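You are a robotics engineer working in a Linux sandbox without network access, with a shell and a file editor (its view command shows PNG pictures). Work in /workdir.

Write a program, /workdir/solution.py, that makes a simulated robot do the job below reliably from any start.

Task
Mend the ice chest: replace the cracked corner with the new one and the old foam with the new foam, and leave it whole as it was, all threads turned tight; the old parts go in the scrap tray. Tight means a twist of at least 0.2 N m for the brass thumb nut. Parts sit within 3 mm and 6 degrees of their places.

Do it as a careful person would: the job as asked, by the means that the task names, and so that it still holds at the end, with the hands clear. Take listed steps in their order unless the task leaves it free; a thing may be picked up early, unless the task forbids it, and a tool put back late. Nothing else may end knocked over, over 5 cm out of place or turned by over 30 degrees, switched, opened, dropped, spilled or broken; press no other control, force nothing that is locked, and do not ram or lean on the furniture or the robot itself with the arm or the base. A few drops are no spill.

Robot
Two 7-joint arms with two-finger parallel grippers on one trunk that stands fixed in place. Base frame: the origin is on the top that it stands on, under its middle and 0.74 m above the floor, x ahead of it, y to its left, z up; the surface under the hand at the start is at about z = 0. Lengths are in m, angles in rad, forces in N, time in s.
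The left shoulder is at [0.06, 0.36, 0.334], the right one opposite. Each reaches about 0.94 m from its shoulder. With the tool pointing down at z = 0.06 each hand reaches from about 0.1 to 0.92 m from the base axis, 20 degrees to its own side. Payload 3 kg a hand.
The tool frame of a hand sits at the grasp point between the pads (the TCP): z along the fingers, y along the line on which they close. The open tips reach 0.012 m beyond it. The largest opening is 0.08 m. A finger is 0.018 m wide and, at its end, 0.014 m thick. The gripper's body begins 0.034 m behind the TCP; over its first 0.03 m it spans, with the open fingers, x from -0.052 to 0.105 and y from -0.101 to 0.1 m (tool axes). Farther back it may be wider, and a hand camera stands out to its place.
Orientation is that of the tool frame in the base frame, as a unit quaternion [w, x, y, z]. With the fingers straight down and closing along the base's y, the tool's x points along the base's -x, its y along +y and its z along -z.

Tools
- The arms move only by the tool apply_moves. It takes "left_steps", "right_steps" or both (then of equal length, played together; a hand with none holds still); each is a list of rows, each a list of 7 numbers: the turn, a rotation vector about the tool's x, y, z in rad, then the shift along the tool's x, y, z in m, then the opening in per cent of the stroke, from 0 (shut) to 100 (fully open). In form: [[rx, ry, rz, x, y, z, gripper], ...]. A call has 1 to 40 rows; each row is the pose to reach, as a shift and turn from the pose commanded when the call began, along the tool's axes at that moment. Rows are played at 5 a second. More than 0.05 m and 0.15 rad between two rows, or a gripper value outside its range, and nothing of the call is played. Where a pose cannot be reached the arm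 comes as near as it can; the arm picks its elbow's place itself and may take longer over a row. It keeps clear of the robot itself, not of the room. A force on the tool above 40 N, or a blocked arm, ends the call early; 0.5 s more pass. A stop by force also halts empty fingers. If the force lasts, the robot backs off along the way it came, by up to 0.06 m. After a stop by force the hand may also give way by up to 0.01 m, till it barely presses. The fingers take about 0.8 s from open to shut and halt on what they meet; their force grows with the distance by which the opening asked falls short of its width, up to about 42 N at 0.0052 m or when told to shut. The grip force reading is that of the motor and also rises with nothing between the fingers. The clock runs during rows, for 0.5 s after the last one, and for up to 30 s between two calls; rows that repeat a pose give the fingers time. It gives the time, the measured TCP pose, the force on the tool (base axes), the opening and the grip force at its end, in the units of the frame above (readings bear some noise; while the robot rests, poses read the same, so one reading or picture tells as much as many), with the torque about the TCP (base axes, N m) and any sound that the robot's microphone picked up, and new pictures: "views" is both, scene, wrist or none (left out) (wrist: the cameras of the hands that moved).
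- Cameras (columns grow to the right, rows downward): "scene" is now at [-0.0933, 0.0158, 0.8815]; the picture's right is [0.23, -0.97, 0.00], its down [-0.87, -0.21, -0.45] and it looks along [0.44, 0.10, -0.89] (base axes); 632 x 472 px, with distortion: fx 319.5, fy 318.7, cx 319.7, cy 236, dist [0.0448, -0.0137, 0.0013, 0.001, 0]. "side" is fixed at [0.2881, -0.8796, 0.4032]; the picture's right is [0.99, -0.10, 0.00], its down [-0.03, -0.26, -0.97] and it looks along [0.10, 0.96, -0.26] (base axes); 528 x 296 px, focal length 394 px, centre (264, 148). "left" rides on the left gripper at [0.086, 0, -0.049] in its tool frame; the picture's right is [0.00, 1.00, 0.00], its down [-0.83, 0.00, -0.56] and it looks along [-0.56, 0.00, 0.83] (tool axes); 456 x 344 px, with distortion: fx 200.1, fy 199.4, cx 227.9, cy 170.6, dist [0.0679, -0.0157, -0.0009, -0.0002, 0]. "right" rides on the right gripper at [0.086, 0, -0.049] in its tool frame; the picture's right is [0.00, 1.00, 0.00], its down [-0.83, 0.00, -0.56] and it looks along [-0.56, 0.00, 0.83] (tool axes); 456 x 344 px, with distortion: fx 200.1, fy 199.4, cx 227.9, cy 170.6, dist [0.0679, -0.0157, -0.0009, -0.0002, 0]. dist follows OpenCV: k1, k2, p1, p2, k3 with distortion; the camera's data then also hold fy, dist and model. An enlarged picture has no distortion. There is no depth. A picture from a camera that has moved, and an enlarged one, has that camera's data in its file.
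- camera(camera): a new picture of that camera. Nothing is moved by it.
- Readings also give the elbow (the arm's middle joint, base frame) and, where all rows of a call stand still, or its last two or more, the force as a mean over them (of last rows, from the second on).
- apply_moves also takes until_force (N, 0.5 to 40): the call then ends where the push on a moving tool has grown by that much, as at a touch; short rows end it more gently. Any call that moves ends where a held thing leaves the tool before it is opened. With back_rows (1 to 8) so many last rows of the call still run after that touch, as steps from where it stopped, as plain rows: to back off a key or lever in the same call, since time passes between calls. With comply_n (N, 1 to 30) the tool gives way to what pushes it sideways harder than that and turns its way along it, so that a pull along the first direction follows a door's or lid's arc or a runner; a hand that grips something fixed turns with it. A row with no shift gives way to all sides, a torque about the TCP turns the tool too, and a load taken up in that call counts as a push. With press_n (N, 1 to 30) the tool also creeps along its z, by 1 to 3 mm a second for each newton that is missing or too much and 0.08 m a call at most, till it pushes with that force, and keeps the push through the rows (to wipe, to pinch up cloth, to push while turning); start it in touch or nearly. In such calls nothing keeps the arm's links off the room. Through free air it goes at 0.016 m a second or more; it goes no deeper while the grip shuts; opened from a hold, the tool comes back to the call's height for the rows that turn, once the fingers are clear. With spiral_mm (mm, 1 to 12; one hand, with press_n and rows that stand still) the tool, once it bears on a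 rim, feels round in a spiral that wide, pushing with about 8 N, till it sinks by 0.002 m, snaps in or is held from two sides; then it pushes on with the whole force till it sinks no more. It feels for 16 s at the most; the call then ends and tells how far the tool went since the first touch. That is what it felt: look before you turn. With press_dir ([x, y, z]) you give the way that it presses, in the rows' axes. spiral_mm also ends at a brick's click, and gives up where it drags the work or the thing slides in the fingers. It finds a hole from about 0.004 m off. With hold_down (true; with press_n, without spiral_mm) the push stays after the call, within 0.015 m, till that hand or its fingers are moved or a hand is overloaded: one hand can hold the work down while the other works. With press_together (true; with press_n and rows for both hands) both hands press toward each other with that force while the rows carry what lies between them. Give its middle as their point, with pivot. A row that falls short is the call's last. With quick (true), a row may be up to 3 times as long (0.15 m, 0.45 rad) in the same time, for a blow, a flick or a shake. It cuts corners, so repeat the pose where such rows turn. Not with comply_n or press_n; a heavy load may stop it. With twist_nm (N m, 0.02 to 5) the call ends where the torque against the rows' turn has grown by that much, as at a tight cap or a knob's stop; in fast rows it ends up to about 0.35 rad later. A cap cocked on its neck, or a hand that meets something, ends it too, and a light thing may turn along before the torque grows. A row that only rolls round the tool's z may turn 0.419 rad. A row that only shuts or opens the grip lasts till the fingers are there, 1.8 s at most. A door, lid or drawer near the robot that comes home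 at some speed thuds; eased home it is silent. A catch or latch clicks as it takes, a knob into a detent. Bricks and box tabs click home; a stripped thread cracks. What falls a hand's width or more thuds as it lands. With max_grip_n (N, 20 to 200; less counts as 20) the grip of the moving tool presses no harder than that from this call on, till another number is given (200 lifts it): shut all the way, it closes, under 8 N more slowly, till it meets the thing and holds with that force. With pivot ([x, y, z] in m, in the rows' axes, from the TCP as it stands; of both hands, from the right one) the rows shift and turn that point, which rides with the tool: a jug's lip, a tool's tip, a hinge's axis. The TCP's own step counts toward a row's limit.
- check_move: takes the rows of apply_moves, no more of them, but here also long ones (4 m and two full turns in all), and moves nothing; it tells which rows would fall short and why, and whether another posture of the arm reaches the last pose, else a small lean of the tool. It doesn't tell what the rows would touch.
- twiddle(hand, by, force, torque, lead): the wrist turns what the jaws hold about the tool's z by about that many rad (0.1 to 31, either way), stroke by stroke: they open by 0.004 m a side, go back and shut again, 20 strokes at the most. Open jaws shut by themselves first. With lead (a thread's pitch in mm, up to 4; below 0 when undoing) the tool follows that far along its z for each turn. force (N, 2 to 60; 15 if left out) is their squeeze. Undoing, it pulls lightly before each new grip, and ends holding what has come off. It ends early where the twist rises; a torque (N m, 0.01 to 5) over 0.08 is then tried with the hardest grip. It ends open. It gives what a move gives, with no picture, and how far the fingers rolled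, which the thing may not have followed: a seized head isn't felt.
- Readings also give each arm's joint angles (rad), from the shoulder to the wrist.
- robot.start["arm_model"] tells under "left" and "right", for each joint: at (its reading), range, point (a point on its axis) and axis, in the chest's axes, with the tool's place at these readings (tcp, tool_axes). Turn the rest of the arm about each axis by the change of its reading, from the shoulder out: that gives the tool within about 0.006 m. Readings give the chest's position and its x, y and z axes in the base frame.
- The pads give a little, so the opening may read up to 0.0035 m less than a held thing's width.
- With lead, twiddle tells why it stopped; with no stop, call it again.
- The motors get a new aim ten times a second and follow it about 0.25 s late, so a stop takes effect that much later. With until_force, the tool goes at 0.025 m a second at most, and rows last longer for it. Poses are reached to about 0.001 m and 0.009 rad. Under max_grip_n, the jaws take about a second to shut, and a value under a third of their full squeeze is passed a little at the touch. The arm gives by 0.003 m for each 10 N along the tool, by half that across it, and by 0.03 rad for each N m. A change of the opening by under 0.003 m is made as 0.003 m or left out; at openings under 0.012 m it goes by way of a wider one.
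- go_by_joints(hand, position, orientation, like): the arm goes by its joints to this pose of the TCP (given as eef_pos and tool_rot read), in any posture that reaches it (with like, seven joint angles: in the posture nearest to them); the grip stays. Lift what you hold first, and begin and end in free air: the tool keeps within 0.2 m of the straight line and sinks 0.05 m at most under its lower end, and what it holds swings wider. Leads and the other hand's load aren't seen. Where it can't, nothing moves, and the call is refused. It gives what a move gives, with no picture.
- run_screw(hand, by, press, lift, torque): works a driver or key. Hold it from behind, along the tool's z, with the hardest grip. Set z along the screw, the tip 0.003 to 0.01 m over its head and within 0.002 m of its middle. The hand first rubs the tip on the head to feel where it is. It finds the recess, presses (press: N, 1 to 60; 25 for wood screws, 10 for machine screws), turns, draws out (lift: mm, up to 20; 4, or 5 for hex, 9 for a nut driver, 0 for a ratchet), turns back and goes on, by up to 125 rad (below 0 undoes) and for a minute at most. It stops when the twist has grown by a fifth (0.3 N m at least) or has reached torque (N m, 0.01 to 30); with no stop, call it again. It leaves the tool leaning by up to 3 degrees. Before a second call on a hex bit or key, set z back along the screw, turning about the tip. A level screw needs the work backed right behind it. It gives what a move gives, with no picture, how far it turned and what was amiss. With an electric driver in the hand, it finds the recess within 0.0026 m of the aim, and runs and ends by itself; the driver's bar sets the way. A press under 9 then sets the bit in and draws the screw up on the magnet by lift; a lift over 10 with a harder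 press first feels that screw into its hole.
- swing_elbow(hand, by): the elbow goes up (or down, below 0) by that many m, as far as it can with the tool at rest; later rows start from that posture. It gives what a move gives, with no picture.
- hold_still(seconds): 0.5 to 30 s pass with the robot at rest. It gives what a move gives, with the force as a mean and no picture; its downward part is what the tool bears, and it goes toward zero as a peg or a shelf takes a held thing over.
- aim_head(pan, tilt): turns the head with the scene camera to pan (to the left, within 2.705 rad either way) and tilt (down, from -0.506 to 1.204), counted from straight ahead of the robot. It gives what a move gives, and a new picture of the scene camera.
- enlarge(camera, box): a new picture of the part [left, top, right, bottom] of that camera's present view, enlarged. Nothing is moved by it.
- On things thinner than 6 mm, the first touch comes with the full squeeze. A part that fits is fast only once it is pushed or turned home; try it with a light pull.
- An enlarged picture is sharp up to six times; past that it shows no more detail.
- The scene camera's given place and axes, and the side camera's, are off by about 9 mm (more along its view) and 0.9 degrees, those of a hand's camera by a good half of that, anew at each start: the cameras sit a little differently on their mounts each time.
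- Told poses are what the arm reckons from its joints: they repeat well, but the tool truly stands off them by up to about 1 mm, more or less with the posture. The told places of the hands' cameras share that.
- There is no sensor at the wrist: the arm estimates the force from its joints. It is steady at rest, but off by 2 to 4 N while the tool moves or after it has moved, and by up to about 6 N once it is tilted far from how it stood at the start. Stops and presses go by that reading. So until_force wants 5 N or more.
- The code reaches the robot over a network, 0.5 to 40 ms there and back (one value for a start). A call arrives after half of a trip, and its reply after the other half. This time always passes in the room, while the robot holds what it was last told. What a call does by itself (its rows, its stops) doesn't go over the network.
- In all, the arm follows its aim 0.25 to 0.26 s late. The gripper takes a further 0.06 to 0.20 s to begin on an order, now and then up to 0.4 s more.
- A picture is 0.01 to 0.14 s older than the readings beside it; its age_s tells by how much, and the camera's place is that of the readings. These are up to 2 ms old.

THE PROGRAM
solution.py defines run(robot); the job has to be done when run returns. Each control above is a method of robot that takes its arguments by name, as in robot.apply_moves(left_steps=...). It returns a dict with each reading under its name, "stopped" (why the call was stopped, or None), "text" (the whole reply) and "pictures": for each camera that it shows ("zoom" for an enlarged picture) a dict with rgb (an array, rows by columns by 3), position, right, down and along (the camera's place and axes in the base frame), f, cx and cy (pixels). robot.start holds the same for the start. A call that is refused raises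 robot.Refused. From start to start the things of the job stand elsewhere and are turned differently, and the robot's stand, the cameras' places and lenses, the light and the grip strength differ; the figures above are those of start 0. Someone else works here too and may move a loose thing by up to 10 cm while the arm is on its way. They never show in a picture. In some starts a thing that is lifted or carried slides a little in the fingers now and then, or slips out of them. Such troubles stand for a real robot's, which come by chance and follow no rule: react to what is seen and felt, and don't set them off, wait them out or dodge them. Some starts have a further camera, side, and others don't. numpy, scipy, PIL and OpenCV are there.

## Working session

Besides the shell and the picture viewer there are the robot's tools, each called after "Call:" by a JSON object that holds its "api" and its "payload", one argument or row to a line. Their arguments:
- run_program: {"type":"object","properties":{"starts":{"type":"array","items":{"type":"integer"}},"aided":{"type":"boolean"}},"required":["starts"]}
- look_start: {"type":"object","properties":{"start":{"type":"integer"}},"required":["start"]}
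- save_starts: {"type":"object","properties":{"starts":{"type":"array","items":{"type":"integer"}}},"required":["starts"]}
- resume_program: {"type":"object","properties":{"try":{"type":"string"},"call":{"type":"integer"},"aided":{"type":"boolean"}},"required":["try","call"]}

Start 0 reads:
t: 0.0
left_eef_pos: [0.4173, 0.331, 0.402]
left_tool_rot: [0.0, 0.0, 1.0, 0.0]
left_wrist_force: [0.0, 0.0, 0.0]
left_torque: [0.0, 0.0, 0.0]
left_grip_width: 0.08
left_grip_force: 0.0
left_joint angles: [0.108, -0.637, -0.023, 2.491, -0.014, 1.286, 0.094]
left_elbow: [-0.0609, 0.3747, 0.637]
right_eef_pos: [0.4836, -0.0411, 0.4303]
right_tool_rot: [-0.001, 0.001, 1.0, 0.0]
right_wrist_force: [0.0, 0.0, 0.0]
right_torque: [0.0, 0.0, 0.0]
right_grip_width: 0.08
right_grip_force: 0.0
right_joint angles: [0.548, -0.101, 0.093, 1.932, 0.01, 1.311, 0.639]
right_elbow: [0.0979, -0.328, 0.6568]
chest position: [0.0001, -0.0001, 0.334]
chest axes: [[1.0, 0.0, 0.0], [0.0, 1.0, 0.0], [0.0, 0.0, 1.0]]
head pan, tilt: [0.232, 1.103]
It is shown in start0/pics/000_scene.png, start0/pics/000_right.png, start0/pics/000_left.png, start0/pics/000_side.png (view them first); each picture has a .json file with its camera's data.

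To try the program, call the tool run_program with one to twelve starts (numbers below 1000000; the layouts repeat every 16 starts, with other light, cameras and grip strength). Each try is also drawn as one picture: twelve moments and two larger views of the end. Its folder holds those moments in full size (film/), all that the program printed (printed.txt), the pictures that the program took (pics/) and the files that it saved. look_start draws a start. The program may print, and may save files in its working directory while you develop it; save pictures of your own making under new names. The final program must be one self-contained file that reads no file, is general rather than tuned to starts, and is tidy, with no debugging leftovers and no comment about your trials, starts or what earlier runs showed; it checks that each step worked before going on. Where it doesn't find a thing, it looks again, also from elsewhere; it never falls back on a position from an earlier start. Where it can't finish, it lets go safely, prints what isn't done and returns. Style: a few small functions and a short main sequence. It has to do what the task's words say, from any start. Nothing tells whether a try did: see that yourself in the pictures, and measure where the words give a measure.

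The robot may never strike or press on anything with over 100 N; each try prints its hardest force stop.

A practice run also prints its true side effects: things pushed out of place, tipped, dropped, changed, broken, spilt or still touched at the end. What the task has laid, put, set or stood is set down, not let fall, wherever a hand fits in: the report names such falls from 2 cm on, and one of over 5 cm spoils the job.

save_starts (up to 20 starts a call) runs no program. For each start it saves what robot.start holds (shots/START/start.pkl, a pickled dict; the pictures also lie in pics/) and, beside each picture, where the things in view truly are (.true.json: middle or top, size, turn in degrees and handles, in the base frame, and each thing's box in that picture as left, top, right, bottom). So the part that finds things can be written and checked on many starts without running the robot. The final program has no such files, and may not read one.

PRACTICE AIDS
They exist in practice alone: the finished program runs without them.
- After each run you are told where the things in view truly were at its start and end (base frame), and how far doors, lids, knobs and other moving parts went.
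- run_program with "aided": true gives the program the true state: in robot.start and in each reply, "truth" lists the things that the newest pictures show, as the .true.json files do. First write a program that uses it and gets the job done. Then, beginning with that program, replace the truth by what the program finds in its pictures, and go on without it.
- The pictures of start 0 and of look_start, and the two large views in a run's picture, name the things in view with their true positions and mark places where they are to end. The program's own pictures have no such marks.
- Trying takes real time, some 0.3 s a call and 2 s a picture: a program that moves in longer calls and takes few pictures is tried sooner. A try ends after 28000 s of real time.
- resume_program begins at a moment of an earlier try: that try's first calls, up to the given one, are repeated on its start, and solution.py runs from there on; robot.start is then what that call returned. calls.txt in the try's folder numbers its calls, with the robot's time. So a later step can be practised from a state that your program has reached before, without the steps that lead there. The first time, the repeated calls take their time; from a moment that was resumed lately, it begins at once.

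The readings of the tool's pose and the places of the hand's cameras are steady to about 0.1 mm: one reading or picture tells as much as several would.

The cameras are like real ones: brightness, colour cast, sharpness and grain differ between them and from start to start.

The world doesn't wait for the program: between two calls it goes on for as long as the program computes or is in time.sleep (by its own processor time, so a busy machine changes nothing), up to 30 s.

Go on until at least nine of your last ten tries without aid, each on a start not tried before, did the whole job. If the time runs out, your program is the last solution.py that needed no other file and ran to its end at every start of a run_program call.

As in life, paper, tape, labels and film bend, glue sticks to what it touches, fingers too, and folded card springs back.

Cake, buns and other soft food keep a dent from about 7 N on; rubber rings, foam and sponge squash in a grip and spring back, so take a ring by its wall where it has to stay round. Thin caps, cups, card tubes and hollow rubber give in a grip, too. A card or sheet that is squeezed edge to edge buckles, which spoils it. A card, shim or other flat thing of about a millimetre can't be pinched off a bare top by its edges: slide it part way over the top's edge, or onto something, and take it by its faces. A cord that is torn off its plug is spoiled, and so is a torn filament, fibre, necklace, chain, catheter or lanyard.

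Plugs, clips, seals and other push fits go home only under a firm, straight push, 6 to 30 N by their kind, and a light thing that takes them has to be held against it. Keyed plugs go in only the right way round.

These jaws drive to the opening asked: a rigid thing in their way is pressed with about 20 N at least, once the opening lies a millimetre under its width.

```bash
cd /workdir; ls -laR . | head -60; for f in start0/pics/*.json; do echo $f; cat $f; echo; done
```

```text
.:
total 16
drwxr-xr-x  4 agent agent 4096 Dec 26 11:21 .
drwxr-xr-x 22 root  root  4096 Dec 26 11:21 ..
drwxr-xr-x  2 agent agent 4096 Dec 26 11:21 pics
drwxr-xr-x  3 agent agent 4096 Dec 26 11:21 start0

./pics:
total 8
drwxr-xr-x 2 agent agent 4096 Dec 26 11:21 .
drwxr-xr-x 4 agent agent 4096 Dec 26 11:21 ..

./start0:
total 12
drwxr-xr-x 3 agent agent 4096 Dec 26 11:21 .
drwxr-xr-x 4 agent agent 4096 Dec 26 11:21 ..
drwxr-xr-x 2 agent agent 4096 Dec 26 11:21 pics

./start0/pics:
total 1200
drwxr-xr-x 2 agent agent   4096 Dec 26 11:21 .
drwxr-xr-x 3 agent agent   4096 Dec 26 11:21 ..
-rw-r--r-- 1 agent agent    274 Jan  1  1970 000_left.json
-rw-r--r-- 1 agent agent 247649 Jan  1  1970 000_left.png
-rw-r--r-- 1 agent agent    276 Jan  1  1970 000_right.json
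-rw-r--r-- 1 agent agent 245390 Jan  1  1970 000_right.png
-rw-r--r-- 1 agent agent    273 Jan  1  1970 000_scene.json
-rw-r--r-- 1 agent agent 435688 Jan  1  1970 000_scene.png
-rw-r--r-- 1 agent agent    198 Jan  1  1970 000_side.json
-rw-r--r-- 1 agent agent 266995 Jan  1  1970 000_side.png
start0/pics/000_left.json
{"position": [0.3316, 0.3311, 0.4511], "right": [-0.0006, 1.0, 0.0023], "down": [0.8272, -0.0008, 0.562], "along": [0.562, 0.0022, -0.8272], "f": 200.1, "cx": 227.9, "cy": 170.6, "fy": 199.4, "dist": [0.0679, -0.0157, -0.0009, -0.0002, 0], "model": "radial", "age_s": 0.036}
start0/pics/000_right.json
{"position": [0.3974, -0.0406, 0.4794], "right": [0.0007, 1.0, 0.0016], "down": [0.8279, -0.0015, 0.5609], "along": [0.5609, 0.0009, -0.8279], "f": 200.1, "cx": 227.9, "cy": 170.6, "fy": 199.4, "dist": [0.0679, -0.0157, -0.0009, -0.0002, 0], "model": "radial", "age_s": 0.019}
start0/pics/000_scene.json
{"position": [-0.0933, 0.0158, 0.8815], "right": [0.2303, -0.9731, 0.0], "down": [-0.869, -0.2056, -0.4501], "along": [0.438, 0.1037, -0.893], "f": 319.5, "cx": 319.7, "cy": 236.0, "fy": 318.7, "dist": [0.0448, -0.0137, 0.0013, 0.001, 0], "model": "radial", "age_s": 0.029}
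start0/pics/000_side.json
{"position": [0.2881, -0.8796, 0.4032], "right": [0.9949, -0.1008, 0.0], "down": [-0.0263, -0.2597, -0.9653], "along": [0.0973, 0.9604, -0.261], "f": 393.6, "cx": 264.0, "cy": 148.0, "age_s": 0.064}
```

View /workdir/start0/pics/000_scene.png

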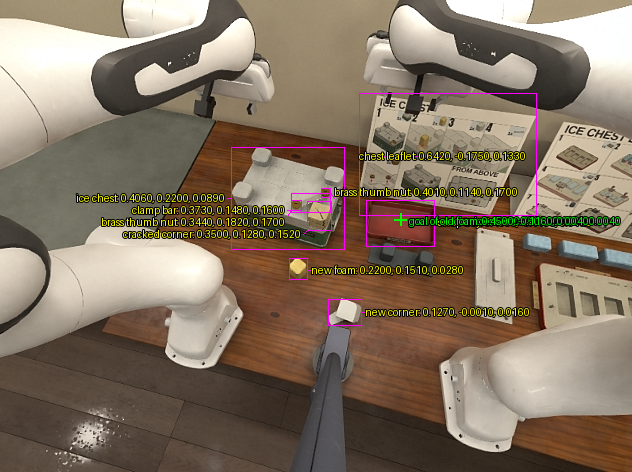

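View /workdir/start0/pics/000_right.png

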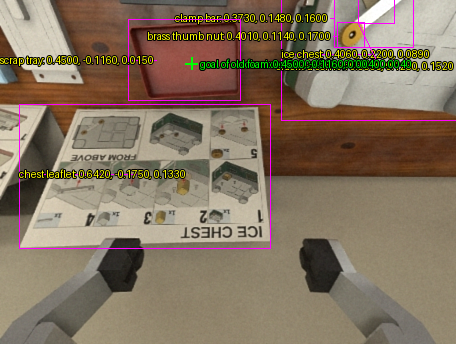

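View /workdir/start0/pics/000_left.png

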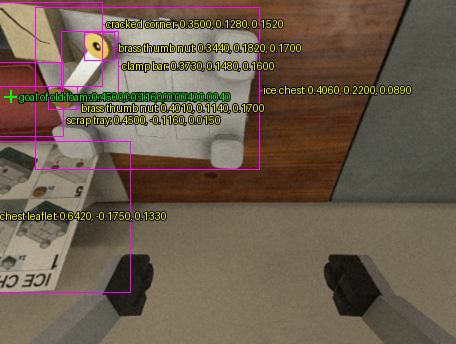

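View /workdir/start0/pics/000_side.png

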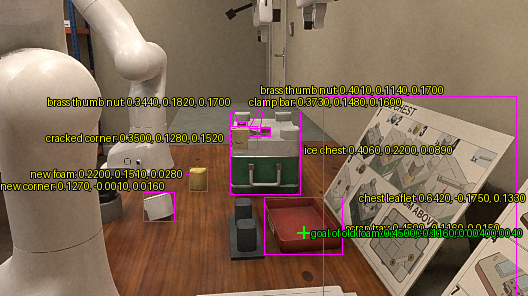

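Call:
{"api": "save_starts", "payload": {
  "starts": [0,1,2,3,4,5,6,7,8,9,10,11,12,13,14,15]
}}

```text
shots/0: start.pkl, pics/000_scene.true.json, pics/000_right.true.json, pics/000_left.true.json, pics/000_side.true.json
shots/1: start.pkl, pics/000_scene.true.json, pics/000_right.true.json, pics/000_left.true.json, pics/000_side.true.json
shots/2: start.pkl, pics/000_scene.true.json, pics/000_right.true.json, pics/000_left.true.json, pics/000_side.true.json
shots/3: start.pkl, pics/000_scene.true.json, pics/000_right.true.json, pics/000_left.true.json, pics/000_side.true.json
shots/4: start.pkl, pics/000_scene.true.json, pics/000_right.true.json, pics/000_left.true.json, pics/000_side.true.json
shots/5: start.pkl, pics/000_scene.true.json, pics/000_right.true.json, pics/000_left.true.json, pics/000_side.true.json
shots/6: start.pkl, pics/000_scene.true.json, pics/000_right.true.json, pics/000_left.true.json, pics/000_side.true.json
shots/7: start.pkl, pics/000_scene.true.json, pics/000_right.true.json, pics/000_left.true.json, pics/000_side.true.json
shots/8: start.pkl, pics/000_scene.true.json, pics/000_right.true.json, pics/000_left.true.json, pics/000_side.true.json
shots/9: start.pkl, pics/000_scene.true.json, pics/000_right.true.json, pics/000_left.true.json, pics/000_side.true.json
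shots/10: start.pkl, pics/000_scene.true.json, pics/000_right.true.json, pics/000_left.true.json, pics/000_side.true.json
shots/11: start.pkl, pics/000_scene.true.json, pics/000_right.true.json, pics/000_left.true.json, pics/000_side.true.json
shots/12: start.pkl, pics/000_scene.true.json, pics/000_right.true.json, pics/000_left.true.json, pics/000_side.true.json
shots/13: start.pkl, pics/000_scene.true.json, pics/000_right.true.json, pics/000_left.true.json, pics/000_side.true.json
shots/14: start.pkl, pics/000_scene.true.json, pics/000_right.true.json, pics/000_left.true.json, pics/000_side.true.json
shots/15: start.pkl, pics/000_scene.true.json, pics/000_right.true.json, pics/000_left.true.json, pics/000_side.true.json
```

```bash
cd /workdir; nproc; free -g; python3 -c "import cv2,scipy,numpy,sys;print(cv2.__version__,scipy.__version__,numpy.__version__,sys.version)"; pip list 2>/dev/null | head -50
```

```text
2
               total        used        free      shared  buff/cache   available
Mem:               3           0           3           0           0           3
Swap:              0           0           0
4.12.0 1.16.1 2.3.5 3.13.15 (main, Aug  5 2026, 12:25:43) [GCC 15.3.0]
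```

```bash
cd /workdir; ls -R shots/0; cat shots/0/pics/000_scene.true.json; echo; python3 -c "
import pickle
s=pickle.load(open('shots/0/start.pkl','rb'))
for k,v in s.items():
    if k=='pictures':
        for c,p in v.items(): print(c,{a:(b.shape if hasattr(b,'shape') else b) for a,b in p.items()})
    else: print(k,v)
"
```

```text
shots/0:
pics
start.pkl

shots/0/pics:
000_left.json
000_left.png
000_left.true.json
000_right.json
000_right.png
000_right.true.json
000_scene.json
000_scene.png
000_scene.true.json
000_side.json
000_side.png
000_side.true.json
{"time_s": 0.0, "things": [{"name": "ice chest", "centre": [0.406, 0.22, 0.089], "size": [0.294, 0.187, 0.177], "yaw": -95.0, "tilt": 0, "foot_top_z": [0.0, 0.177], "box": [231, 147, 344, 249]}, {"name": "new corner", "centre": [0.127, -0.001, 0.016], "size": [0.077, 0.077, 0.051], "yaw": -6.0, "tilt": 22, "foot_top_z": [-0.028, 0.06], "box": [328, 299, 361, 325]}, {"name": "new foam", "centre": [0.22, 0.151, 0.028], "size": [0.04, 0.04, 0.056], "yaw": -117.0, "tilt": 0, "foot_top_z": [0.0, 0.056], "box": [289, 258, 307, 279]}, {"name": "clamp bar", "centre": [0.373, 0.148, 0.16], "size": [0.11, 0.016, 0.009], "yaw": -50.0, "tilt": 0, "foot_top_z": [0.155, 0.164], "box": [291, 193, 330, 212]}, {"name": "brass thumb nut", "centre": [0.344, 0.182, 0.17], "size": [0.025, 0.025, 0.012], "yaw": -95.0, "tilt": 0, "foot_top_z": [0.164, 0.176], "box": [291, 200, 301, 210]}, {"name": "brass thumb nut", "centre": [0.401, 0.114, 0.17], "size": [0.025, 0.025, 0.012], "yaw": -95.0, "tilt": 0, "foot_top_z": [0.164, 0.176], "box": [321, 188, 330, 197]}, {"name": "cracked corner", "centre": [0.35, 0.128, 0.152], "size": [0.077, 0.077, 0.051], "yaw": -95.0, "tilt": 0, "foot_top_z": [0.126, 0.177], "box": [307, 201, 331, 230]}, {"name":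 "corner scrap", "top": [0.45, -0.116, 0.004], "size": [0.194, 0.119], "yaw": -86.0}, {"name": "chest leaflet", "centre": [0.642, -0.175, 0.133], "size": [0.42, 0.193, 0.265], "yaw": -88.0, "tilt": 0, "foot_top_z": [0.0, 0.265], "box": [359, 93, 536, 215]}, {"name": "scrap tray", "centre": [0.45, -0.116, 0.015], "size": [0.2, 0.125, 0.03], "yaw": -86.0, "tilt": 0, "foot_top_z": [0.0, 0.03], "box": [366, 200, 434, 246]}]}
stopped None
text t: 0.0
left_eef_pos: [0.4173, 0.331, 0.402]
left_tool_rot: [0.0, 0.0, 1.0, 0.0]
left_wrist_force: [0.0, 0.0, 0.0]
left_torque: [0.0, 0.0, 0.0]
left_grip_width: 0.08
left_grip_force: 0.0
left_joint angles: [0.108, -0.637, -0.023, 2.491, -0.014, 1.286, 0.094]
left_elbow: [-0.0609, 0.3747, 0.637]
right_eef_pos: [0.4836, -0.0411, 0.4303]
right_tool_rot: [-0.001, 0.001, 1.0, 0.0]
right_wrist_force: [0.0, 0.0, 0.0]
right_torque: [0.0, 0.0, 0.0]
right_grip_width: 0.08
right_grip_force: 0.0
right_joint angles: [0.548, -0.101, 0.093, 1.932, 0.01, 1.311, 0.639]
right_elbow: [0.0979, -0.328, 0.6568]
chest position: [0.0001, -0.0001, 0.334]
chest axes: [[1.0, 0.0, 0.0], [0.0, 1.0, 0.0], [0.0, 0.0, 1.0]]
head pan, tilt: [0.232, 1.103]
t 0.0
left_eef_pos [0.4173, 0.331, 0.402]
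left_tool_rot [0.0, 0.0, 1.0, 0.0]
left_wrist_force [0.0, 0.0, 0.0]
left_torque [0.0, 0.0, 0.0]
left_grip_width 0.08
left_grip_force 0.0
left_joint angles [0.108, -0.637, -0.023, 2.491, -0.014, 1.286, 0.094]
left_elbow [-0.0609, 0.3747, 0.637]
right_eef_pos [0.4836, -0.0411, 0.4303]
right_tool_rot [-0.001, 0.001, 1.0, 0.0]
right_wrist_force [0.0, 0.0, 0.0]
right_torque [0.0, 0.0, 0.0]
right_grip_width 0.08
right_grip_force 0.0
right_joint angles [0.548, -0.101, 0.093, 1.932, 0.01, 1.311, 0.639]
right_elbow [0.0979, -0.328, 0.6568]
chest position [0.0001, -0.0001, 0.334]
chest axes [[1.0, 0.0, 0.0], [0.0, 1.0, 0.0], [0.0, 0.0, 1.0]]
head pan, tilt [0.232, 1.103]
scene {'position': (3,), 'right': (3,), 'down': (3,), 'along': (3,), 'f': 319.5, 'cx': 319.7, 'cy': 236.0, 'fy': 318.7, 'dist': (5,), 'model': 'radial', 'age_s': 0.029, 'rgb': (472, 632, 3)}
right {'position': (3,), 'right': (3,), 'down': (3,), 'along': (3,), 'f': 200.1, 'cx': 227.9, 'cy': 170.6, 'fy': 199.4, 'dist': (5,), 'model': 'radial', 'age_s': 0.019, 'rgb': (344, 456, 3)}
left {'position': (3,), 'right': (3,), 'down': (3,), 'along': (3,), 'f': 200.1, 'cx': 227.9, 'cy': 170.6, 'fy': 199.4, 'dist': (5,), 'model': 'radial', 'age_s': 0.036, 'rgb': (344, 456, 3)}
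side {'position': (3,), 'right': (3,), 'down': (3,), 'along': (3,), 'f': 393.6, 'cx': 264.0, 'cy': 148.0, 'age_s': 0.064, 'rgb': (296, 528, 3)}
arm_model {'left': {'at': [0.10769, -0.63652, -0.02217, 2.49111, -0.01396, 1.28701, 0.09372], 'range': [[-2.86234, 2.86234], [-1.72788, 1.72788], [-2.86234, 2.86234], [0.10472, 3.03687], [-2.86234, 2.86234], [-0.57596, 3.12414], [-3.64774, 2.07694]], 'point': [[0.06, 0.36, 0.0], [0.06, 0.36, 0.0], [-0.1267, 0.3802, 0.2542], [-0.0606, 0.3749, 0.3032], [0.3295, 0.3393, 0.2748], [0.3295, 0.3393, 0.2748], [0.4171, 0.3311, 0.1678]], 'axis': [[0.0, 0.0, -1.0], [0.1075, 0.9942, 0.0], [0.591, -0.0639, -0.8042], [0.0898, 0.9959, -0.0132], [-0.9558, 0.0899, 0.2801], [0.0937, 0.9956, 0.0002], [0.0001, -0.0002, 1.0]], 'slides': [False, False, False, False, False, False, False], 'tcp': [0.4171, 0.3311, 0.0678], 'tool_axes': [[-1.0, 0.0001, 0.0001], [0.0001, 1.0, 0.0002], [-0.0001, 0.0002, -1.0]]}, 'right': {'at': [0.54838, -0.10158, 0.0925, 1.9326, 0.01012, 1.31161, 0.63897], 'range': [[-2.86234, 2.86234], [-1.72788, 1.72788], [-2.86234, 2.86234], [0.10472, 3.03687], [-2.86234, 2.86234], [-0.57596, 3.12414], [-3.64774, 2.07694]], 'point': [[0.06, -0.36, 0.0], [0.06, -0.36, 0.0], [0.0327, -0.3767, 0.3144], [0.0984, -0.3276, 0.3227], [0.4131, -0.0933, 0.3035], [0.4131, -0.0933, 0.3035], [0.4836, -0.041, 0.1964]], 'axis': [[0.0, 0.0, 1.0], [-0.5213, 0.8534, 0.0], [-0.0865, -0.0528, 0.9948], [-0.5975, 0.8018, -0.0094], [0.7762, 0.5754, -0.2577], [-0.5954, 0.8034, 0.0004], [-0.0014, -0.0005, -1.0]], 'slides': [False, False, False, False, False, False, False], 'tcp': [0.4835, -0.041, 0.0964], 'tool_axes': [[-1.0, 0.0012, 0.0014], [0.0012, 1.0, -0.0005], [-0.0014, -0.0005, -1.0]]}}
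```

```bash
cd /workdir; cat > /tmp/summ.py <<'E'
import pickle,json,glob
for i in range(16):
    s=pickle.load(open(f'shots/{i}/start.pkl','rb'))
    print('==',i,list(s['pictures']),s['left_eef_pos'],s['right_eef_pos'],s['head pan, tilt'],s['chest position'], s['pictures']['scene']['rgb'].shape,s['pictures']['scene']['f'],s['pictures']['left']['rgb'].shape,s['pictures']['left']['f'])
    seen={}
    for f in glob.glob(f'shots/{i}/pics/*.true.json'):
        for t in json.load(open(f))['things']:
            seen[(t['name'],str(t.get('centre',t.get('top'))))]=t
    for k in sorted(seen):
        t=seen[k]; print('   ',t['name'],t.get('centre',t.get('top')),t['size'],t['yaw'],t.get('tilt'),t.get('foot_top_z'))
E
python3 /tmp/summ.py
python3 -c "
from PIL import Image
ims=[Image.open(f'shots/{i}/pics/000_scene.png') for i in range(16)]
for k in range(4):
    W=Image.new('RGB',(1280,960))
    for j in range(4): W.paste(ims[4*k+j],((j%2)*640,(j//2)*480))
    W.save(f'/tmp/sc{k}.png')
"
```

```text
== 0 ['scene', 'right', 'left', 'side'] [0.4173, 0.331, 0.402] [0.4836, -0.0411, 0.4303] [0.232, 1.103] [0.0001, -0.0001, 0.334] (472, 632, 3) 319.5 (344, 456, 3) 200.1
    brass thumb nut [0.344, 0.182, 0.17] [0.025, 0.025, 0.012] -95.0 0 [0.164, 0.176]
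    brass thumb nut [0.401, 0.114, 0.17] [0.025, 0.025, 0.012] -95.0 0 [0.164, 0.176]
    chest leaflet [0.642, -0.175, 0.133] [0.42, 0.193, 0.265] -88.0 0 [0.0, 0.265]
    clamp bar [0.373, 0.148, 0.16] [0.11, 0.016, 0.009] -50.0 0 [0.155, 0.164]
    corner scrap [0.45, -0.116, 0.004] [0.194, 0.119] -86.0 None None
    cracked corner [0.35, 0.128, 0.152] [0.077, 0.077, 0.051] -95.0 0 [0.126, 0.177]
    ice chest [0.406, 0.22, 0.089] [0.294, 0.187, 0.177] -95.0 0 [0.0, 0.177]
    new corner [0.127, -0.001, 0.016] [0.077, 0.077, 0.051] -6.0 22 [-0.028, 0.06]
    new foam [0.22, 0.151, 0.028] [0.04, 0.04, 0.056] -117.0 0 [0.0, 0.056]
    scrap tray [0.45, -0.116, 0.015] [0.2, 0.125, 0.03] -86.0 0 [0.0, 0.03]
== 1 ['scene', 'right', 'left', 'side'] [0.5036, 0.2744, 0.3329] [0.5312, -0.1766, 0.4021] [0.141, 1.173] [0.0001, 0.0, 0.334] (472, 632, 3) 251.9 (344, 456, 3) 200.1
    brass thumb nut [0.191, 0.058, 0.17] [0.025, 0.025, 0.012] -59.0 0 [0.164, 0.176]
    brass thumb nut [0.276, 0.036, 0.17] [0.025, 0.025, 0.012] -59.0 0 [0.164, 0.176]
    chest leaflet [0.637, -0.188, 0.133] [0.42, 0.193, 0.265] -90.0 0 [0.0, 0.265]
    clamp bar [0.233, 0.047, 0.16] [0.11, 0.016, 0.009] -14.0 0 [0.155, 0.164]
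    corner scrap [0.443, -0.232, 0.004] [0.194, 0.119] -87.0 None None
    cracked corner [0.226, 0.017, 0.152] [0.077, 0.077, 0.051] -59.0 0 [0.126, 0.177]
    ice chest [0.218, 0.125, 0.089] [0.294, 0.187, 0.177] -59.0 0 [0.0, 0.177]
    new corner [0.18, -0.26, 0.016] [0.077, 0.077, 0.051] 101.0 22 [-0.028, 0.06]
    new foam [0.42, 0.169, 0.028] [0.04, 0.04, 0.056] 121.0 0 [0.0, 0.056]
    scrap tray [0.443, -0.232, 0.015] [0.2, 0.125, 0.03] -87.0 0 [0.0, 0.03]
== 2 ['scene', 'right', 'left', 'side'] [0.5445, 0.2723, 0.3793] [0.5792, -0.317, 0.3954] [0.112, 1.091] [0.0, -0.0001, 0.3341] (472, 632, 3) 316.1 (344, 456, 3) 200.1
    brass thumb nut [0.325, 0.044, 0.17] [0.025, 0.025, 0.012] -29.0 0 [0.164, 0.176]
    brass thumb nut [0.41, 0.069, 0.17] [0.025, 0.025, 0.012] -29.0 0 [0.164, 0.176]
    chest leaflet [0.641, -0.24, 0.133] [0.42, 0.193, 0.265] -92.0 0 [0.0, 0.265]
    clamp bar [0.367, 0.056, 0.16] [0.11, 0.016, 0.009] 16.0 0 [0.155, 0.164]
    corner scrap [0.46, -0.22, 0.004] [0.194, 0.119] -90.0 None None
    cracked corner [0.376, 0.027, 0.152] [0.077, 0.077, 0.051] -29.0 0 [0.126, 0.177]
    ice chest [0.314, 0.116, 0.089] [0.294, 0.187, 0.177] -29.0 0 [0.0, 0.177]
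    new corner [0.344, -0.176, 0.039] [0.077, 0.077, 0.051] -90.0 0 [0.013, 0.064]
    new foam [0.214, -0.098, 0.028] [0.04, 0.04, 0.056] 112.0 0 [0.0, 0.056]
    scrap tray [0.46, -0.22, 0.015] [0.2, 0.125, 0.03] -90.0 0 [0.0, 0.03]
== 3 ['scene', 'right', 'left', 'side'] [0.5378, 0.268, 0.3383] [0.5393, -0.1697, 0.3681] [0.037, 1.098] [0.0, -0.0001, 0.3341] (472, 632, 3) 244.7 (344, 456, 3) 200.1
    brass thumb nut [0.272, 0.098, 0.17] [0.025, 0.025, 0.012] -71.0 0 [0.164, 0.176]
    brass thumb nut [0.351, 0.059, 0.17] [0.025, 0.025, 0.012] -71.0 0 [0.164, 0.176]
    chest leaflet [0.642, -0.24, 0.133] [0.42, 0.193, 0.265] -90.0 0 [0.0, 0.265]
    clamp bar [0.312, 0.079, 0.16] [0.11, 0.016, 0.009] -26.0 0 [0.155, 0.164]
    corner scrap [0.467, -0.256, 0.004] [0.194, 0.119] -90.0 None None
    cracked corner [0.298, 0.052, 0.152] [0.077, 0.077, 0.051] -71.0 0 [0.126, 0.177]
    ice chest [0.313, 0.158, 0.089] [0.294, 0.187, 0.177] -71.0 0 [0.0, 0.177]
    new corner [0.343, -0.177, 0.039] [0.077, 0.077, 0.051] -90.0 0 [0.013, 0.064]
    new foam [0.192, -0.136, 0.028] [0.04, 0.04, 0.056] -38.0 0 [0.0, 0.056]
    scrap tray [0.467, -0.256, 0.015] [0.2, 0.125, 0.03] -90.0 0 [0.0, 0.03]
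== 4 ['scene', 'right', 'left', 'side'] [0.5063, 0.3964, 0.3642] [0.5135, -0.0239, 0.4206] [0.187, 1.127] [0.0, 0.0, 0.3341] (472, 632, 3) 319.8 (344, 456, 3) 200.1
    brass thumb nut [0.216, 0.205, 0.17] [0.025, 0.025, 0.012] -98.0 0 [0.164, 0.176]
    brass thumb nut [0.269, 0.135, 0.17] [0.025, 0.025, 0.012] -98.0 0 [0.164, 0.176]
    chest leaflet [0.639, -0.096, 0.133] [0.42, 0.193, 0.265] -90.0 0 [0.0, 0.265]
    clamp bar [0.243, 0.17, 0.16] [0.11, 0.016, 0.009] -53.0 0 [0.155, 0.164]
    corner scrap [0.459, -0.142, 0.004] [0.194, 0.119] -89.0 None None
    cracked corner [0.218, 0.151, 0.152] [0.077, 0.077, 0.051] -98.0 0 [0.126, 0.177]
    ice chest [0.279, 0.24, 0.089] [0.294, 0.187, 0.177] -98.0 0 [0.0, 0.177]
    new corner [0.195, -0.016, 0.016] [0.077, 0.077, 0.051] -69.0 22 [-0.028, 0.06]
    new foam [0.222, -0.167, 0.028] [0.04, 0.04, 0.056] -20.0 0 [0.0, 0.056]
    scrap tray [0.459, -0.142, 0.015] [0.2, 0.125, 0.03] -89.0 0 [0.0, 0.03]
== 5 ['scene', 'right', 'left', 'side'] [0.4955, 0.3228, 0.345] [0.5042, -0.1398, 0.4398] [0.086, 1.052] [-0.0002, 0.0001, 0.334] (472, 632, 3) 246.4 (344, 456, 3) 200.1
    brass thumb nut [0.296, 0.155, 0.17] [0.025, 0.025, 0.012] -115.0 0 [0.164, 0.176]
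    brass thumb nut [0.326, 0.072, 0.17] [0.025, 0.025, 0.012] -115.0 0 [0.164, 0.176]
    chest leaflet [0.647, -0.079, 0.133] [0.42, 0.193, 0.265] -90.0 0 [0.0, 0.265]
    clamp bar [0.311, 0.114, 0.16] [0.11, 0.016, 0.009] -70.0 0 [0.155, 0.164]
    corner scrap [0.46, -0.12, 0.004] [0.194, 0.119] -90.0 None None
    cracked corner [0.283, 0.103, 0.152] [0.077, 0.077, 0.051] -115.0 0 [0.126, 0.177]
    ice chest [0.367, 0.17, 0.089] [0.294, 0.187, 0.177] -115.0 0 [0.0, 0.177]
    new corner [0.343, -0.077, 0.039] [0.077, 0.077, 0.051] -90.0 0 [0.013, 0.064]
    new foam [0.251, -0.096, 0.028] [0.04, 0.04, 0.056] -170.0 0 [0.0, 0.056]
    scrap tray [0.46, -0.12, 0.015] [0.2, 0.125, 0.03] -90.0 0 [0.0, 0.03]
== 6 ['scene', 'right', 'left', 'side'] [0.6087, 0.3409, 0.4169] [0.6338, -0.2718, 0.3821] [0.278, 1.086] [0.0, -0.0001, 0.3341] (472, 632, 3) 256.3 (344, 456, 3) 200.1
    brass thumb nut [0.312, 0.105, 0.17] [0.025, 0.025, 0.012] -45.0 0 [0.164, 0.176]
    brass thumb nut [0.4, 0.106, 0.17] [0.025, 0.025, 0.012] -45.0 0 [0.164, 0.176]
    chest leaflet [0.648, -0.234, 0.133] [0.42, 0.193, 0.265] -89.0 0 [0.0, 0.265]
    clamp bar [0.356, 0.105, 0.16] [0.11, 0.016, 0.009] 0.0 0 [0.155, 0.164]
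    corner scrap [0.464, -0.215, 0.004] [0.194, 0.119] -92.0 None None
    cracked corner [0.356, 0.075, 0.152] [0.077, 0.077, 0.051] -45.0 0 [0.126, 0.177]
    ice chest [0.321, 0.177, 0.089] [0.294, 0.187, 0.177] -45.0 0 [0.0, 0.177]
    new corner [0.344, -0.176, 0.039] [0.077, 0.077, 0.051] -90.0 0 [0.013, 0.064]
    new foam [0.212, -0.152, 0.028] [0.04, 0.04, 0.056] 0.0 0 [0.0, 0.056]
    scrap tray [0.464, -0.215, 0.015] [0.2, 0.125, 0.03] -92.0 0 [0.0, 0.03]
== 7 ['scene', 'right', 'left', 'side'] [0.4248, 0.3982, 0.3561] [0.5222, -0.0716, 0.4056] [0.276, 1.147] [0.0001, -0.0001, 0.334] (472, 632, 3) 272.4 (344, 456, 3) 200.1
    brass thumb nut [0.268, 0.175, 0.17] [0.025, 0.025, 0.012] -105.0 0 [0.164, 0.176]
    brass thumb nut [0.312, 0.099, 0.17] [0.025, 0.025, 0.012] -105.0 0 [0.164, 0.176]
    chest leaflet [0.642, -0.152, 0.133] [0.42, 0.193, 0.265] -89.0 0 [0.0, 0.265]
    clamp bar [0.29, 0.137, 0.16] [0.11, 0.016, 0.009] -60.0 0 [0.155, 0.164]
    corner scrap [0.451, -0.193, 0.004] [0.194, 0.119] -92.0 None None
    cracked corner [0.264, 0.122, 0.152] [0.077, 0.077, 0.051] -105.0 0 [0.126, 0.177]
    ice chest [0.335, 0.203, 0.089] [0.294, 0.187, 0.177] -105.0 0 [0.0, 0.177]
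    new corner [0.119, -0.073, 0.016] [0.077, 0.077, 0.051] 41.0 22 [-0.028, 0.06]
    new foam [0.292, -0.02, 0.028] [0.04, 0.04, 0.056] 92.0 0 [0.0, 0.056]
    scrap tray [0.451, -0.193, 0.015] [0.2, 0.125, 0.03] -92.0 0 [0.0, 0.03]
== 8 ['scene', 'right', 'left', 'side'] [0.5299, 0.3878, 0.3469] [0.5242, -0.1591, 0.4008] [0.202, 1.166] [-0.0002, 0.0001, 0.3341] (472, 632, 3) 315.0 (344, 456, 3) 200.1
    brass thumb nut [0.167, 0.111, 0.17] [0.025, 0.025, 0.012] -99.0 0 [0.164, 0.176]
    brass thumb nut [0.218, 0.04, 0.17] [0.025, 0.025, 0.012] -99.0 0 [0.164, 0.176]
    chest leaflet [0.636, -0.19, 0.133] [0.42, 0.193, 0.265] -90.0 0 [0.0, 0.265]
    clamp bar [0.193, 0.075, 0.16] [0.11, 0.016, 0.009] -54.0 0 [0.155, 0.164]
    corner scrap [0.46, -0.22, 0.004] [0.194, 0.119] -90.0 None None
    cracked corner [0.168, 0.057, 0.152] [0.077, 0.077, 0.051] -99.0 0 [0.126, 0.177]
    ice chest [0.231, 0.145, 0.089] [0.294, 0.187, 0.177] -99.0 0 [0.0, 0.177]
    new corner [0.187, -0.191, 0.016] [0.077, 0.077, 0.051] 117.0 22 [-0.028, 0.06]
    new foam [0.468, 0.027, 0.028] [0.04, 0.04, 0.056] 149.0 0 [0.0, 0.056]
    scrap tray [0.46, -0.22, 0.015] [0.2, 0.125, 0.03] -90.0 0 [0.0, 0.03]
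== 9 ['scene', 'right', 'left', 'side'] [0.4633, 0.3418, 0.4372] [0.4782, -0.0795, 0.4339] [0.318, 1.065] [0.0001, -0.0001, 0.3339] (472, 632, 3) 270.7 (344, 456, 3) 200.1
    brass thumb nut [0.273, 0.169, 0.17] [0.025, 0.025, 0.012] -69.0 0 [0.164, 0.176]
    brass thumb nut [0.354, 0.133, 0.17] [0.025, 0.025, 0.012] -69.0 0 [0.164, 0.176]
    chest leaflet [0.646, -0.045, 0.133] [0.42, 0.193, 0.265] -89.0 0 [0.0, 0.265]
    clamp bar [0.314, 0.151, 0.16] [0.11, 0.016, 0.009] -24.0 0 [0.155, 0.164]
    corner scrap [0.465, -0.093, 0.004] [0.194, 0.119] -90.0 None None
    cracked corner [0.301, 0.123, 0.152] [0.077, 0.077, 0.051] -69.0 0 [0.126, 0.177]
    ice chest [0.311, 0.23, 0.089] [0.294, 0.187, 0.177] -69.0 0 [0.0, 0.177]
    new corner [0.343, -0.027, 0.039] [0.077, 0.077, 0.051] -90.0 0 [0.013, 0.064]
    new foam [0.24, -0.074, 0.028] [0.04, 0.04, 0.056] 136.0 0 [0.0, 0.056]
    scrap tray [0.465, -0.093, 0.015] [0.2, 0.125, 0.03] -90.0 0 [0.0, 0.03]
== 10 ['scene', 'right', 'left', 'side'] [0.4059, 0.4882, 0.3621] [0.5489, 0.0425, 0.3363] [0.367, 1.038] [-0.0001, -0.0001, 0.334] (472, 632, 3) 264.7 (344, 456, 3) 200.1
    brass thumb nut [0.232, 0.303, 0.17] [0.025, 0.025, 0.012] -94.0 0 [0.164, 0.176]
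    brass thumb nut [0.29, 0.236, 0.17] [0.025, 0.025, 0.012] -94.0 0 [0.164, 0.176]
    chest leaflet [0.64, -0.083, 0.133] [0.42, 0.193, 0.265] -92.0 0 [0.0, 0.265]
    clamp bar [0.261, 0.269, 0.16] [0.11, 0.016, 0.009] -49.0 0 [0.155, 0.164]
    corner scrap [0.458, -0.105, 0.004] [0.194, 0.119] -90.0 None None
    cracked corner [0.238, 0.249, 0.152] [0.077, 0.077, 0.051] -94.0 0 [0.126, 0.177]
    ice chest [0.293, 0.342, 0.089] [0.294, 0.187, 0.177] -94.0 0 [0.0, 0.177]
    new corner [0.312, 0.055, 0.016] [0.077, 0.077, 0.051] 76.0 22 [-0.028, 0.06]
    new foam [0.445, 0.149, 0.028] [0.04, 0.04, 0.056] -32.0 0 [0.0, 0.056]
    scrap tray [0.458, -0.105, 0.015] [0.2, 0.125, 0.03] -90.0 0 [0.0, 0.03]
== 11 ['scene', 'right', 'left', 'side'] [0.5019, 0.3408, 0.3752] [0.5839, -0.1537, 0.4046] [0.314, 0.991] [0.0001, -0.0001, 0.334] (472, 632, 3) 287.7 (344, 456, 3) 200.1
    brass thumb nut [0.307, 0.125, 0.17] [0.025, 0.025, 0.012] -50.0 0 [0.164, 0.176]
    brass thumb nut [0.395, 0.117, 0.17] [0.025, 0.025, 0.012] -50.0 0 [0.164, 0.176]
    chest leaflet [0.642, -0.24, 0.133] [0.42, 0.193, 0.265] -90.0 0 [0.0, 0.265]
    clamp bar [0.351, 0.121, 0.16] [0.11, 0.016, 0.009] -5.0 0 [0.155, 0.164]
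    corner scrap [0.46, -0.22, 0.004] [0.194, 0.119] -90.0 None None
    cracked corner [0.349, 0.091, 0.152] [0.077, 0.077, 0.051] -50.0 0 [0.126, 0.177]
    ice chest [0.323, 0.195, 0.089] [0.294, 0.187, 0.177] -50.0 0 [0.0, 0.177]
    new corner [0.343, -0.177, 0.039] [0.077, 0.077, 0.051] -90.0 0 [0.013, 0.064]
    new foam [0.161, -0.078, 0.028] [0.04, 0.04, 0.056] 34.0 0 [0.0, 0.056]
    scrap tray [0.46, -0.22, 0.015] [0.2, 0.125, 0.03] -90.0 0 [0.0, 0.03]
== 12 ['scene', 'right', 'left', 'side'] [0.3803, 0.4343, 0.4182] [0.4833, 0.0461, 0.4008] [0.155, 1.122] [0.0001, 0.0002, 0.334] (472, 632, 3) 271.3 (344, 456, 3) 200.1
    brass thumb nut [0.213, 0.195, 0.17] [0.025, 0.025, 0.012] -124.0 0 [0.164, 0.176]
    brass thumb nut [0.231, 0.109, 0.17] [0.025, 0.025, 0.012] -124.0 0 [0.164, 0.176]
    chest leaflet [0.649, -0.13, 0.133] [0.42, 0.193, 0.265] -89.0 0 [0.0, 0.265]
    clamp bar [0.222, 0.152, 0.16] [0.11, 0.016, 0.009] -79.0 0 [0.155, 0.164]
    corner scrap [0.452, -0.143, 0.004] [0.194, 0.119] -96.0 None None
    cracked corner [0.192, 0.146, 0.152] [0.077, 0.077, 0.051] -124.0 0 [0.126, 0.177]
    ice chest [0.286, 0.2, 0.089] [0.294, 0.187, 0.177] -124.0 0 [0.0, 0.177]
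    new corner [0.224, -0.117, 0.016] [0.077, 0.077, 0.051] -9.0 22 [-0.028, 0.06]
    new foam [0.123, -0.018, 0.028] [0.04, 0.04, 0.056] 12.0 0 [0.0, 0.056]
    scrap tray [0.452, -0.143, 0.015] [0.2, 0.125, 0.03] -96.0 0 [0.0, 0.03]
== 13 ['scene', 'right', 'left', 'side'] [0.6097, 0.3313, 0.359] [0.4807, -0.1981, 0.4274] [0.119, 1.107] [-0.0001, 0.0, 0.3339] (472, 632, 3) 236.1 (344, 456, 3) 200.1
    brass thumb nut [0.334, 0.061, 0.17] [0.025, 0.025, 0.012] -47.0 0 [0.164, 0.176]
    brass thumb nut [0.422, 0.058, 0.17] [0.025, 0.025, 0.012] -47.0 0 [0.164, 0.176]
    chest leaflet [0.642, -0.28, 0.133] [0.42, 0.193, 0.265] -88.0 0 [0.0, 0.265]
    clamp bar [0.378, 0.059, 0.16] [0.11, 0.016, 0.009] -2.0 0 [0.155, 0.164]
    corner scrap [0.444, -0.216, 0.004] [0.194, 0.119] -91.0 None None
    cracked corner [0.377, 0.029, 0.152] [0.077, 0.077, 0.051] -47.0 0 [0.126, 0.177]
    ice chest [0.346, 0.132, 0.089] [0.294, 0.187, 0.177] -47.0 0 [0.0, 0.177]
    new corner [0.255, -0.241, 0.016] [0.077, 0.077, 0.051] 178.0 22 [-0.028, 0.06]
    new foam [0.135, -0.125, 0.028] [0.04, 0.04, 0.056] 129.0 0 [0.0, 0.056]
    scrap tray [0.444, -0.216, 0.015] [0.2, 0.125, 0.03] -91.0 0 [0.0, 0.03]
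== 14 ['scene', 'right', 'left', 'side'] [0.5667, 0.3209, 0.439] [0.5987, -0.1017, 0.3825] [-0.052, 1.147] [-0.0002, 0.0, 0.3342] (472, 632, 3) 244.6 (344, 456, 3) 200.1
    brass thumb nut [0.252, 0.138, 0.17] [0.025, 0.025, 0.012] -103.0 0 [0.164, 0.176]
    brass thumb nut [0.298, 0.063, 0.17] [0.025, 0.025, 0.012] -103.0 0 [0.164, 0.176]
    chest leaflet [0.644, -0.242, 0.133] [0.42, 0.193, 0.265] -89.0 0 [0.0, 0.265]
    clamp bar [0.275, 0.1, 0.16] [0.11, 0.016, 0.009] -58.0 0 [0.155, 0.164]
    corner scrap [0.443, -0.215, 0.004] [0.194, 0.119] -88.0 None None
    cracked corner [0.249, 0.084, 0.152] [0.077, 0.077, 0.051] -103.0 0 [0.126, 0.177]
    ice chest [0.318, 0.167, 0.089] [0.294, 0.187, 0.177] -103.0 0 [0.0, 0.177]
    new corner [0.138, -0.044, 0.016] [0.077, 0.077, 0.051] -5.0 22 [-0.028, 0.06]
    new foam [0.304, -0.079, 0.028] [0.04, 0.04, 0.056] -113.0 0 [0.0, 0.056]
    scrap tray [0.443, -0.215, 0.015] [0.2, 0.125, 0.03] -88.0 0 [0.0, 0.03]
== 15 ['scene', 'right', 'left', 'side'] [0.6041, 0.1362, 0.3533] [0.4742, -0.3093, 0.3307] [-0.129, 1.173] [0.0001, 0.0, 0.3341] (472, 632, 3) 261.4 (344, 456, 3) 200.1
    brass thumb nut [0.097, 0.056, 0.17] [0.025, 0.025, 0.012] -89.0 0 [0.164, 0.176]
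    brass thumb nut [0.16, -0.006, 0.17] [0.025, 0.025, 0.012] -89.0 0 [0.164, 0.176]
    chest leaflet [0.644, -0.224, 0.133] [0.42, 0.193, 0.265] -89.0 0 [0.0, 0.265]
    clamp bar [0.128, 0.025, 0.16] [0.11, 0.016, 0.009] -44.0 0 [0.155, 0.164]
    corner scrap [0.445, -0.278, 0.004] [0.194, 0.119] -98.0 None None
    cracked corner [0.107, 0.003, 0.152] [0.077, 0.077, 0.051] -89.0 0 [0.126, 0.177]
    ice chest [0.154, 0.1, 0.089] [0.294, 0.187, 0.177] -89.0 0 [0.0, 0.177]
    lid liner [0.355, -0.498, 0.016] [0.282, 0.105, 0.032] 0.0 0 [0.0, 0.032]
    new corner [0.365, -0.047, 0.016] [0.077, 0.077, 0.051] 168.0 22 [-0.028, 0.06]
    new foam [0.12, -0.137, 0.028] [0.04, 0.04, 0.056] -151.0 0 [0.0, 0.056]
    scrap tray [0.445, -0.278, 0.015] [0.2, 0.125, 0.03] -98.0 0 [0.0, 0.03]
    short foam block [0.475, -0.615, 0.015] [0.041, 0.064, 0.03] 0.0 0 [0.0, 0.03]
```

View /tmp/sc0.png

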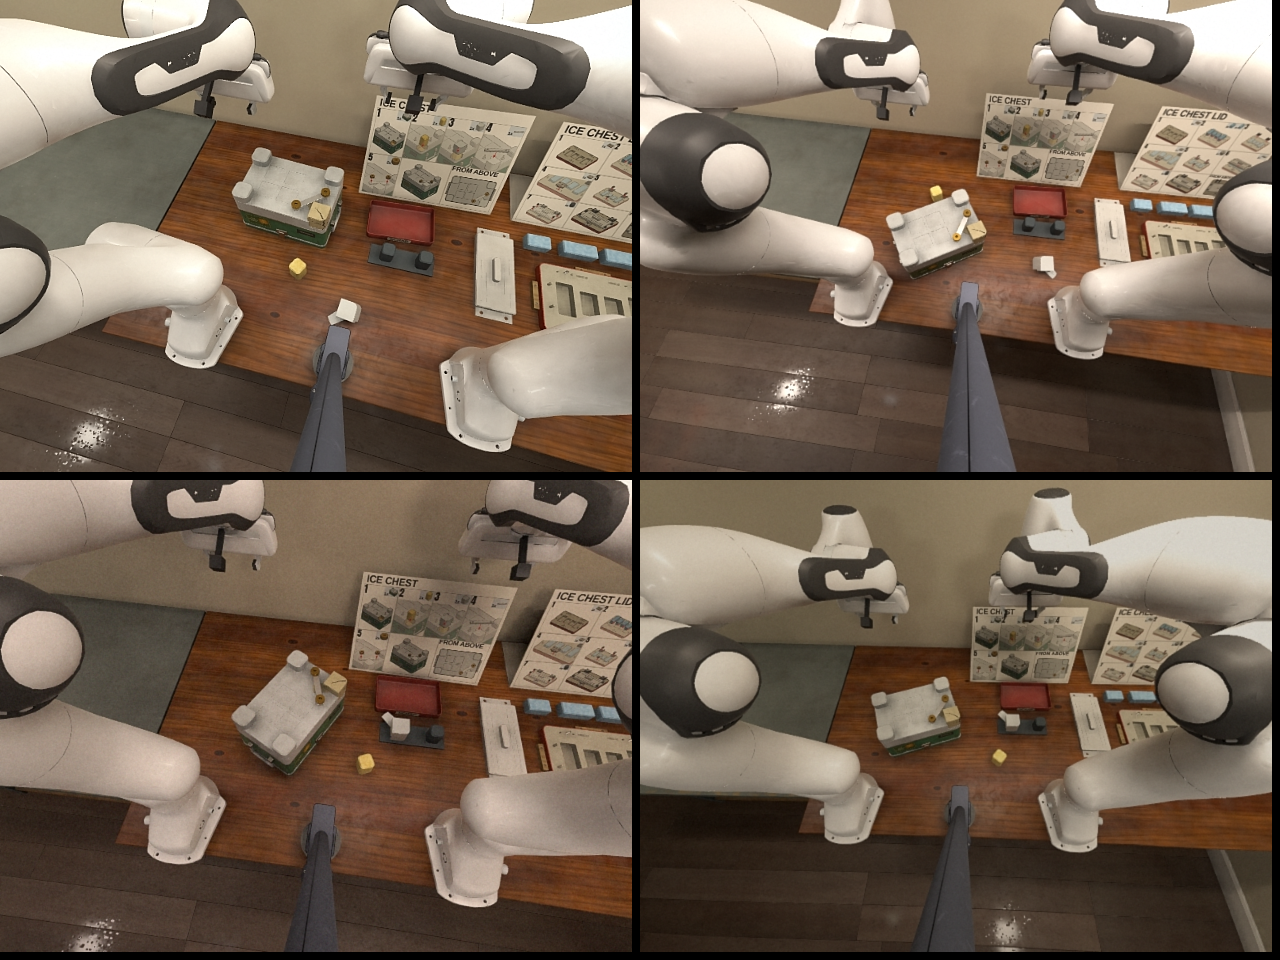

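```bash
cd /workdir; cat > solution.py <<'E'
import numpy as np
from PIL import Image
def run(robot):
    print([m for m in dir(robot) if not m.startswith('_')])
    def z(cam, box, name):
        r = robot.enlarge(camera=cam, box=box)
        p = r['pictures']['zoom']
        print(name, {k:(v.shape if k=='rgb' else v) for k,v in p.items()})
        Image.fromarray(p['rgb']).save(name+'.png')
    z('right',[15,100,275,255],'leaf_r')
    z('right',[15,100,145,255],'leaf_r1')
    z('right',[140,100,275,255],'leaf_r2')
    z('scene',[355,90,540,220],'leaf_s')
    z('scene',[225,140,350,255],'chest_s')
    z('scene',[285,180,345,240],'corner_s')
    z('scene',[320,290,370,335],'newcorner_s')
    z('scene',[275,248,320,288],'newfoam_s')
    z('scene',[355,195,445,285],'tray_s')
    z('side',[220,100,310,200],'chest_side')
    z('side',[130,160,220,230],'new_side')
    z('side',[215,185,350,270],'tray_side')
    z('left',[0,0,150,150],'corner_l')
E
```

```text
(no output)
```

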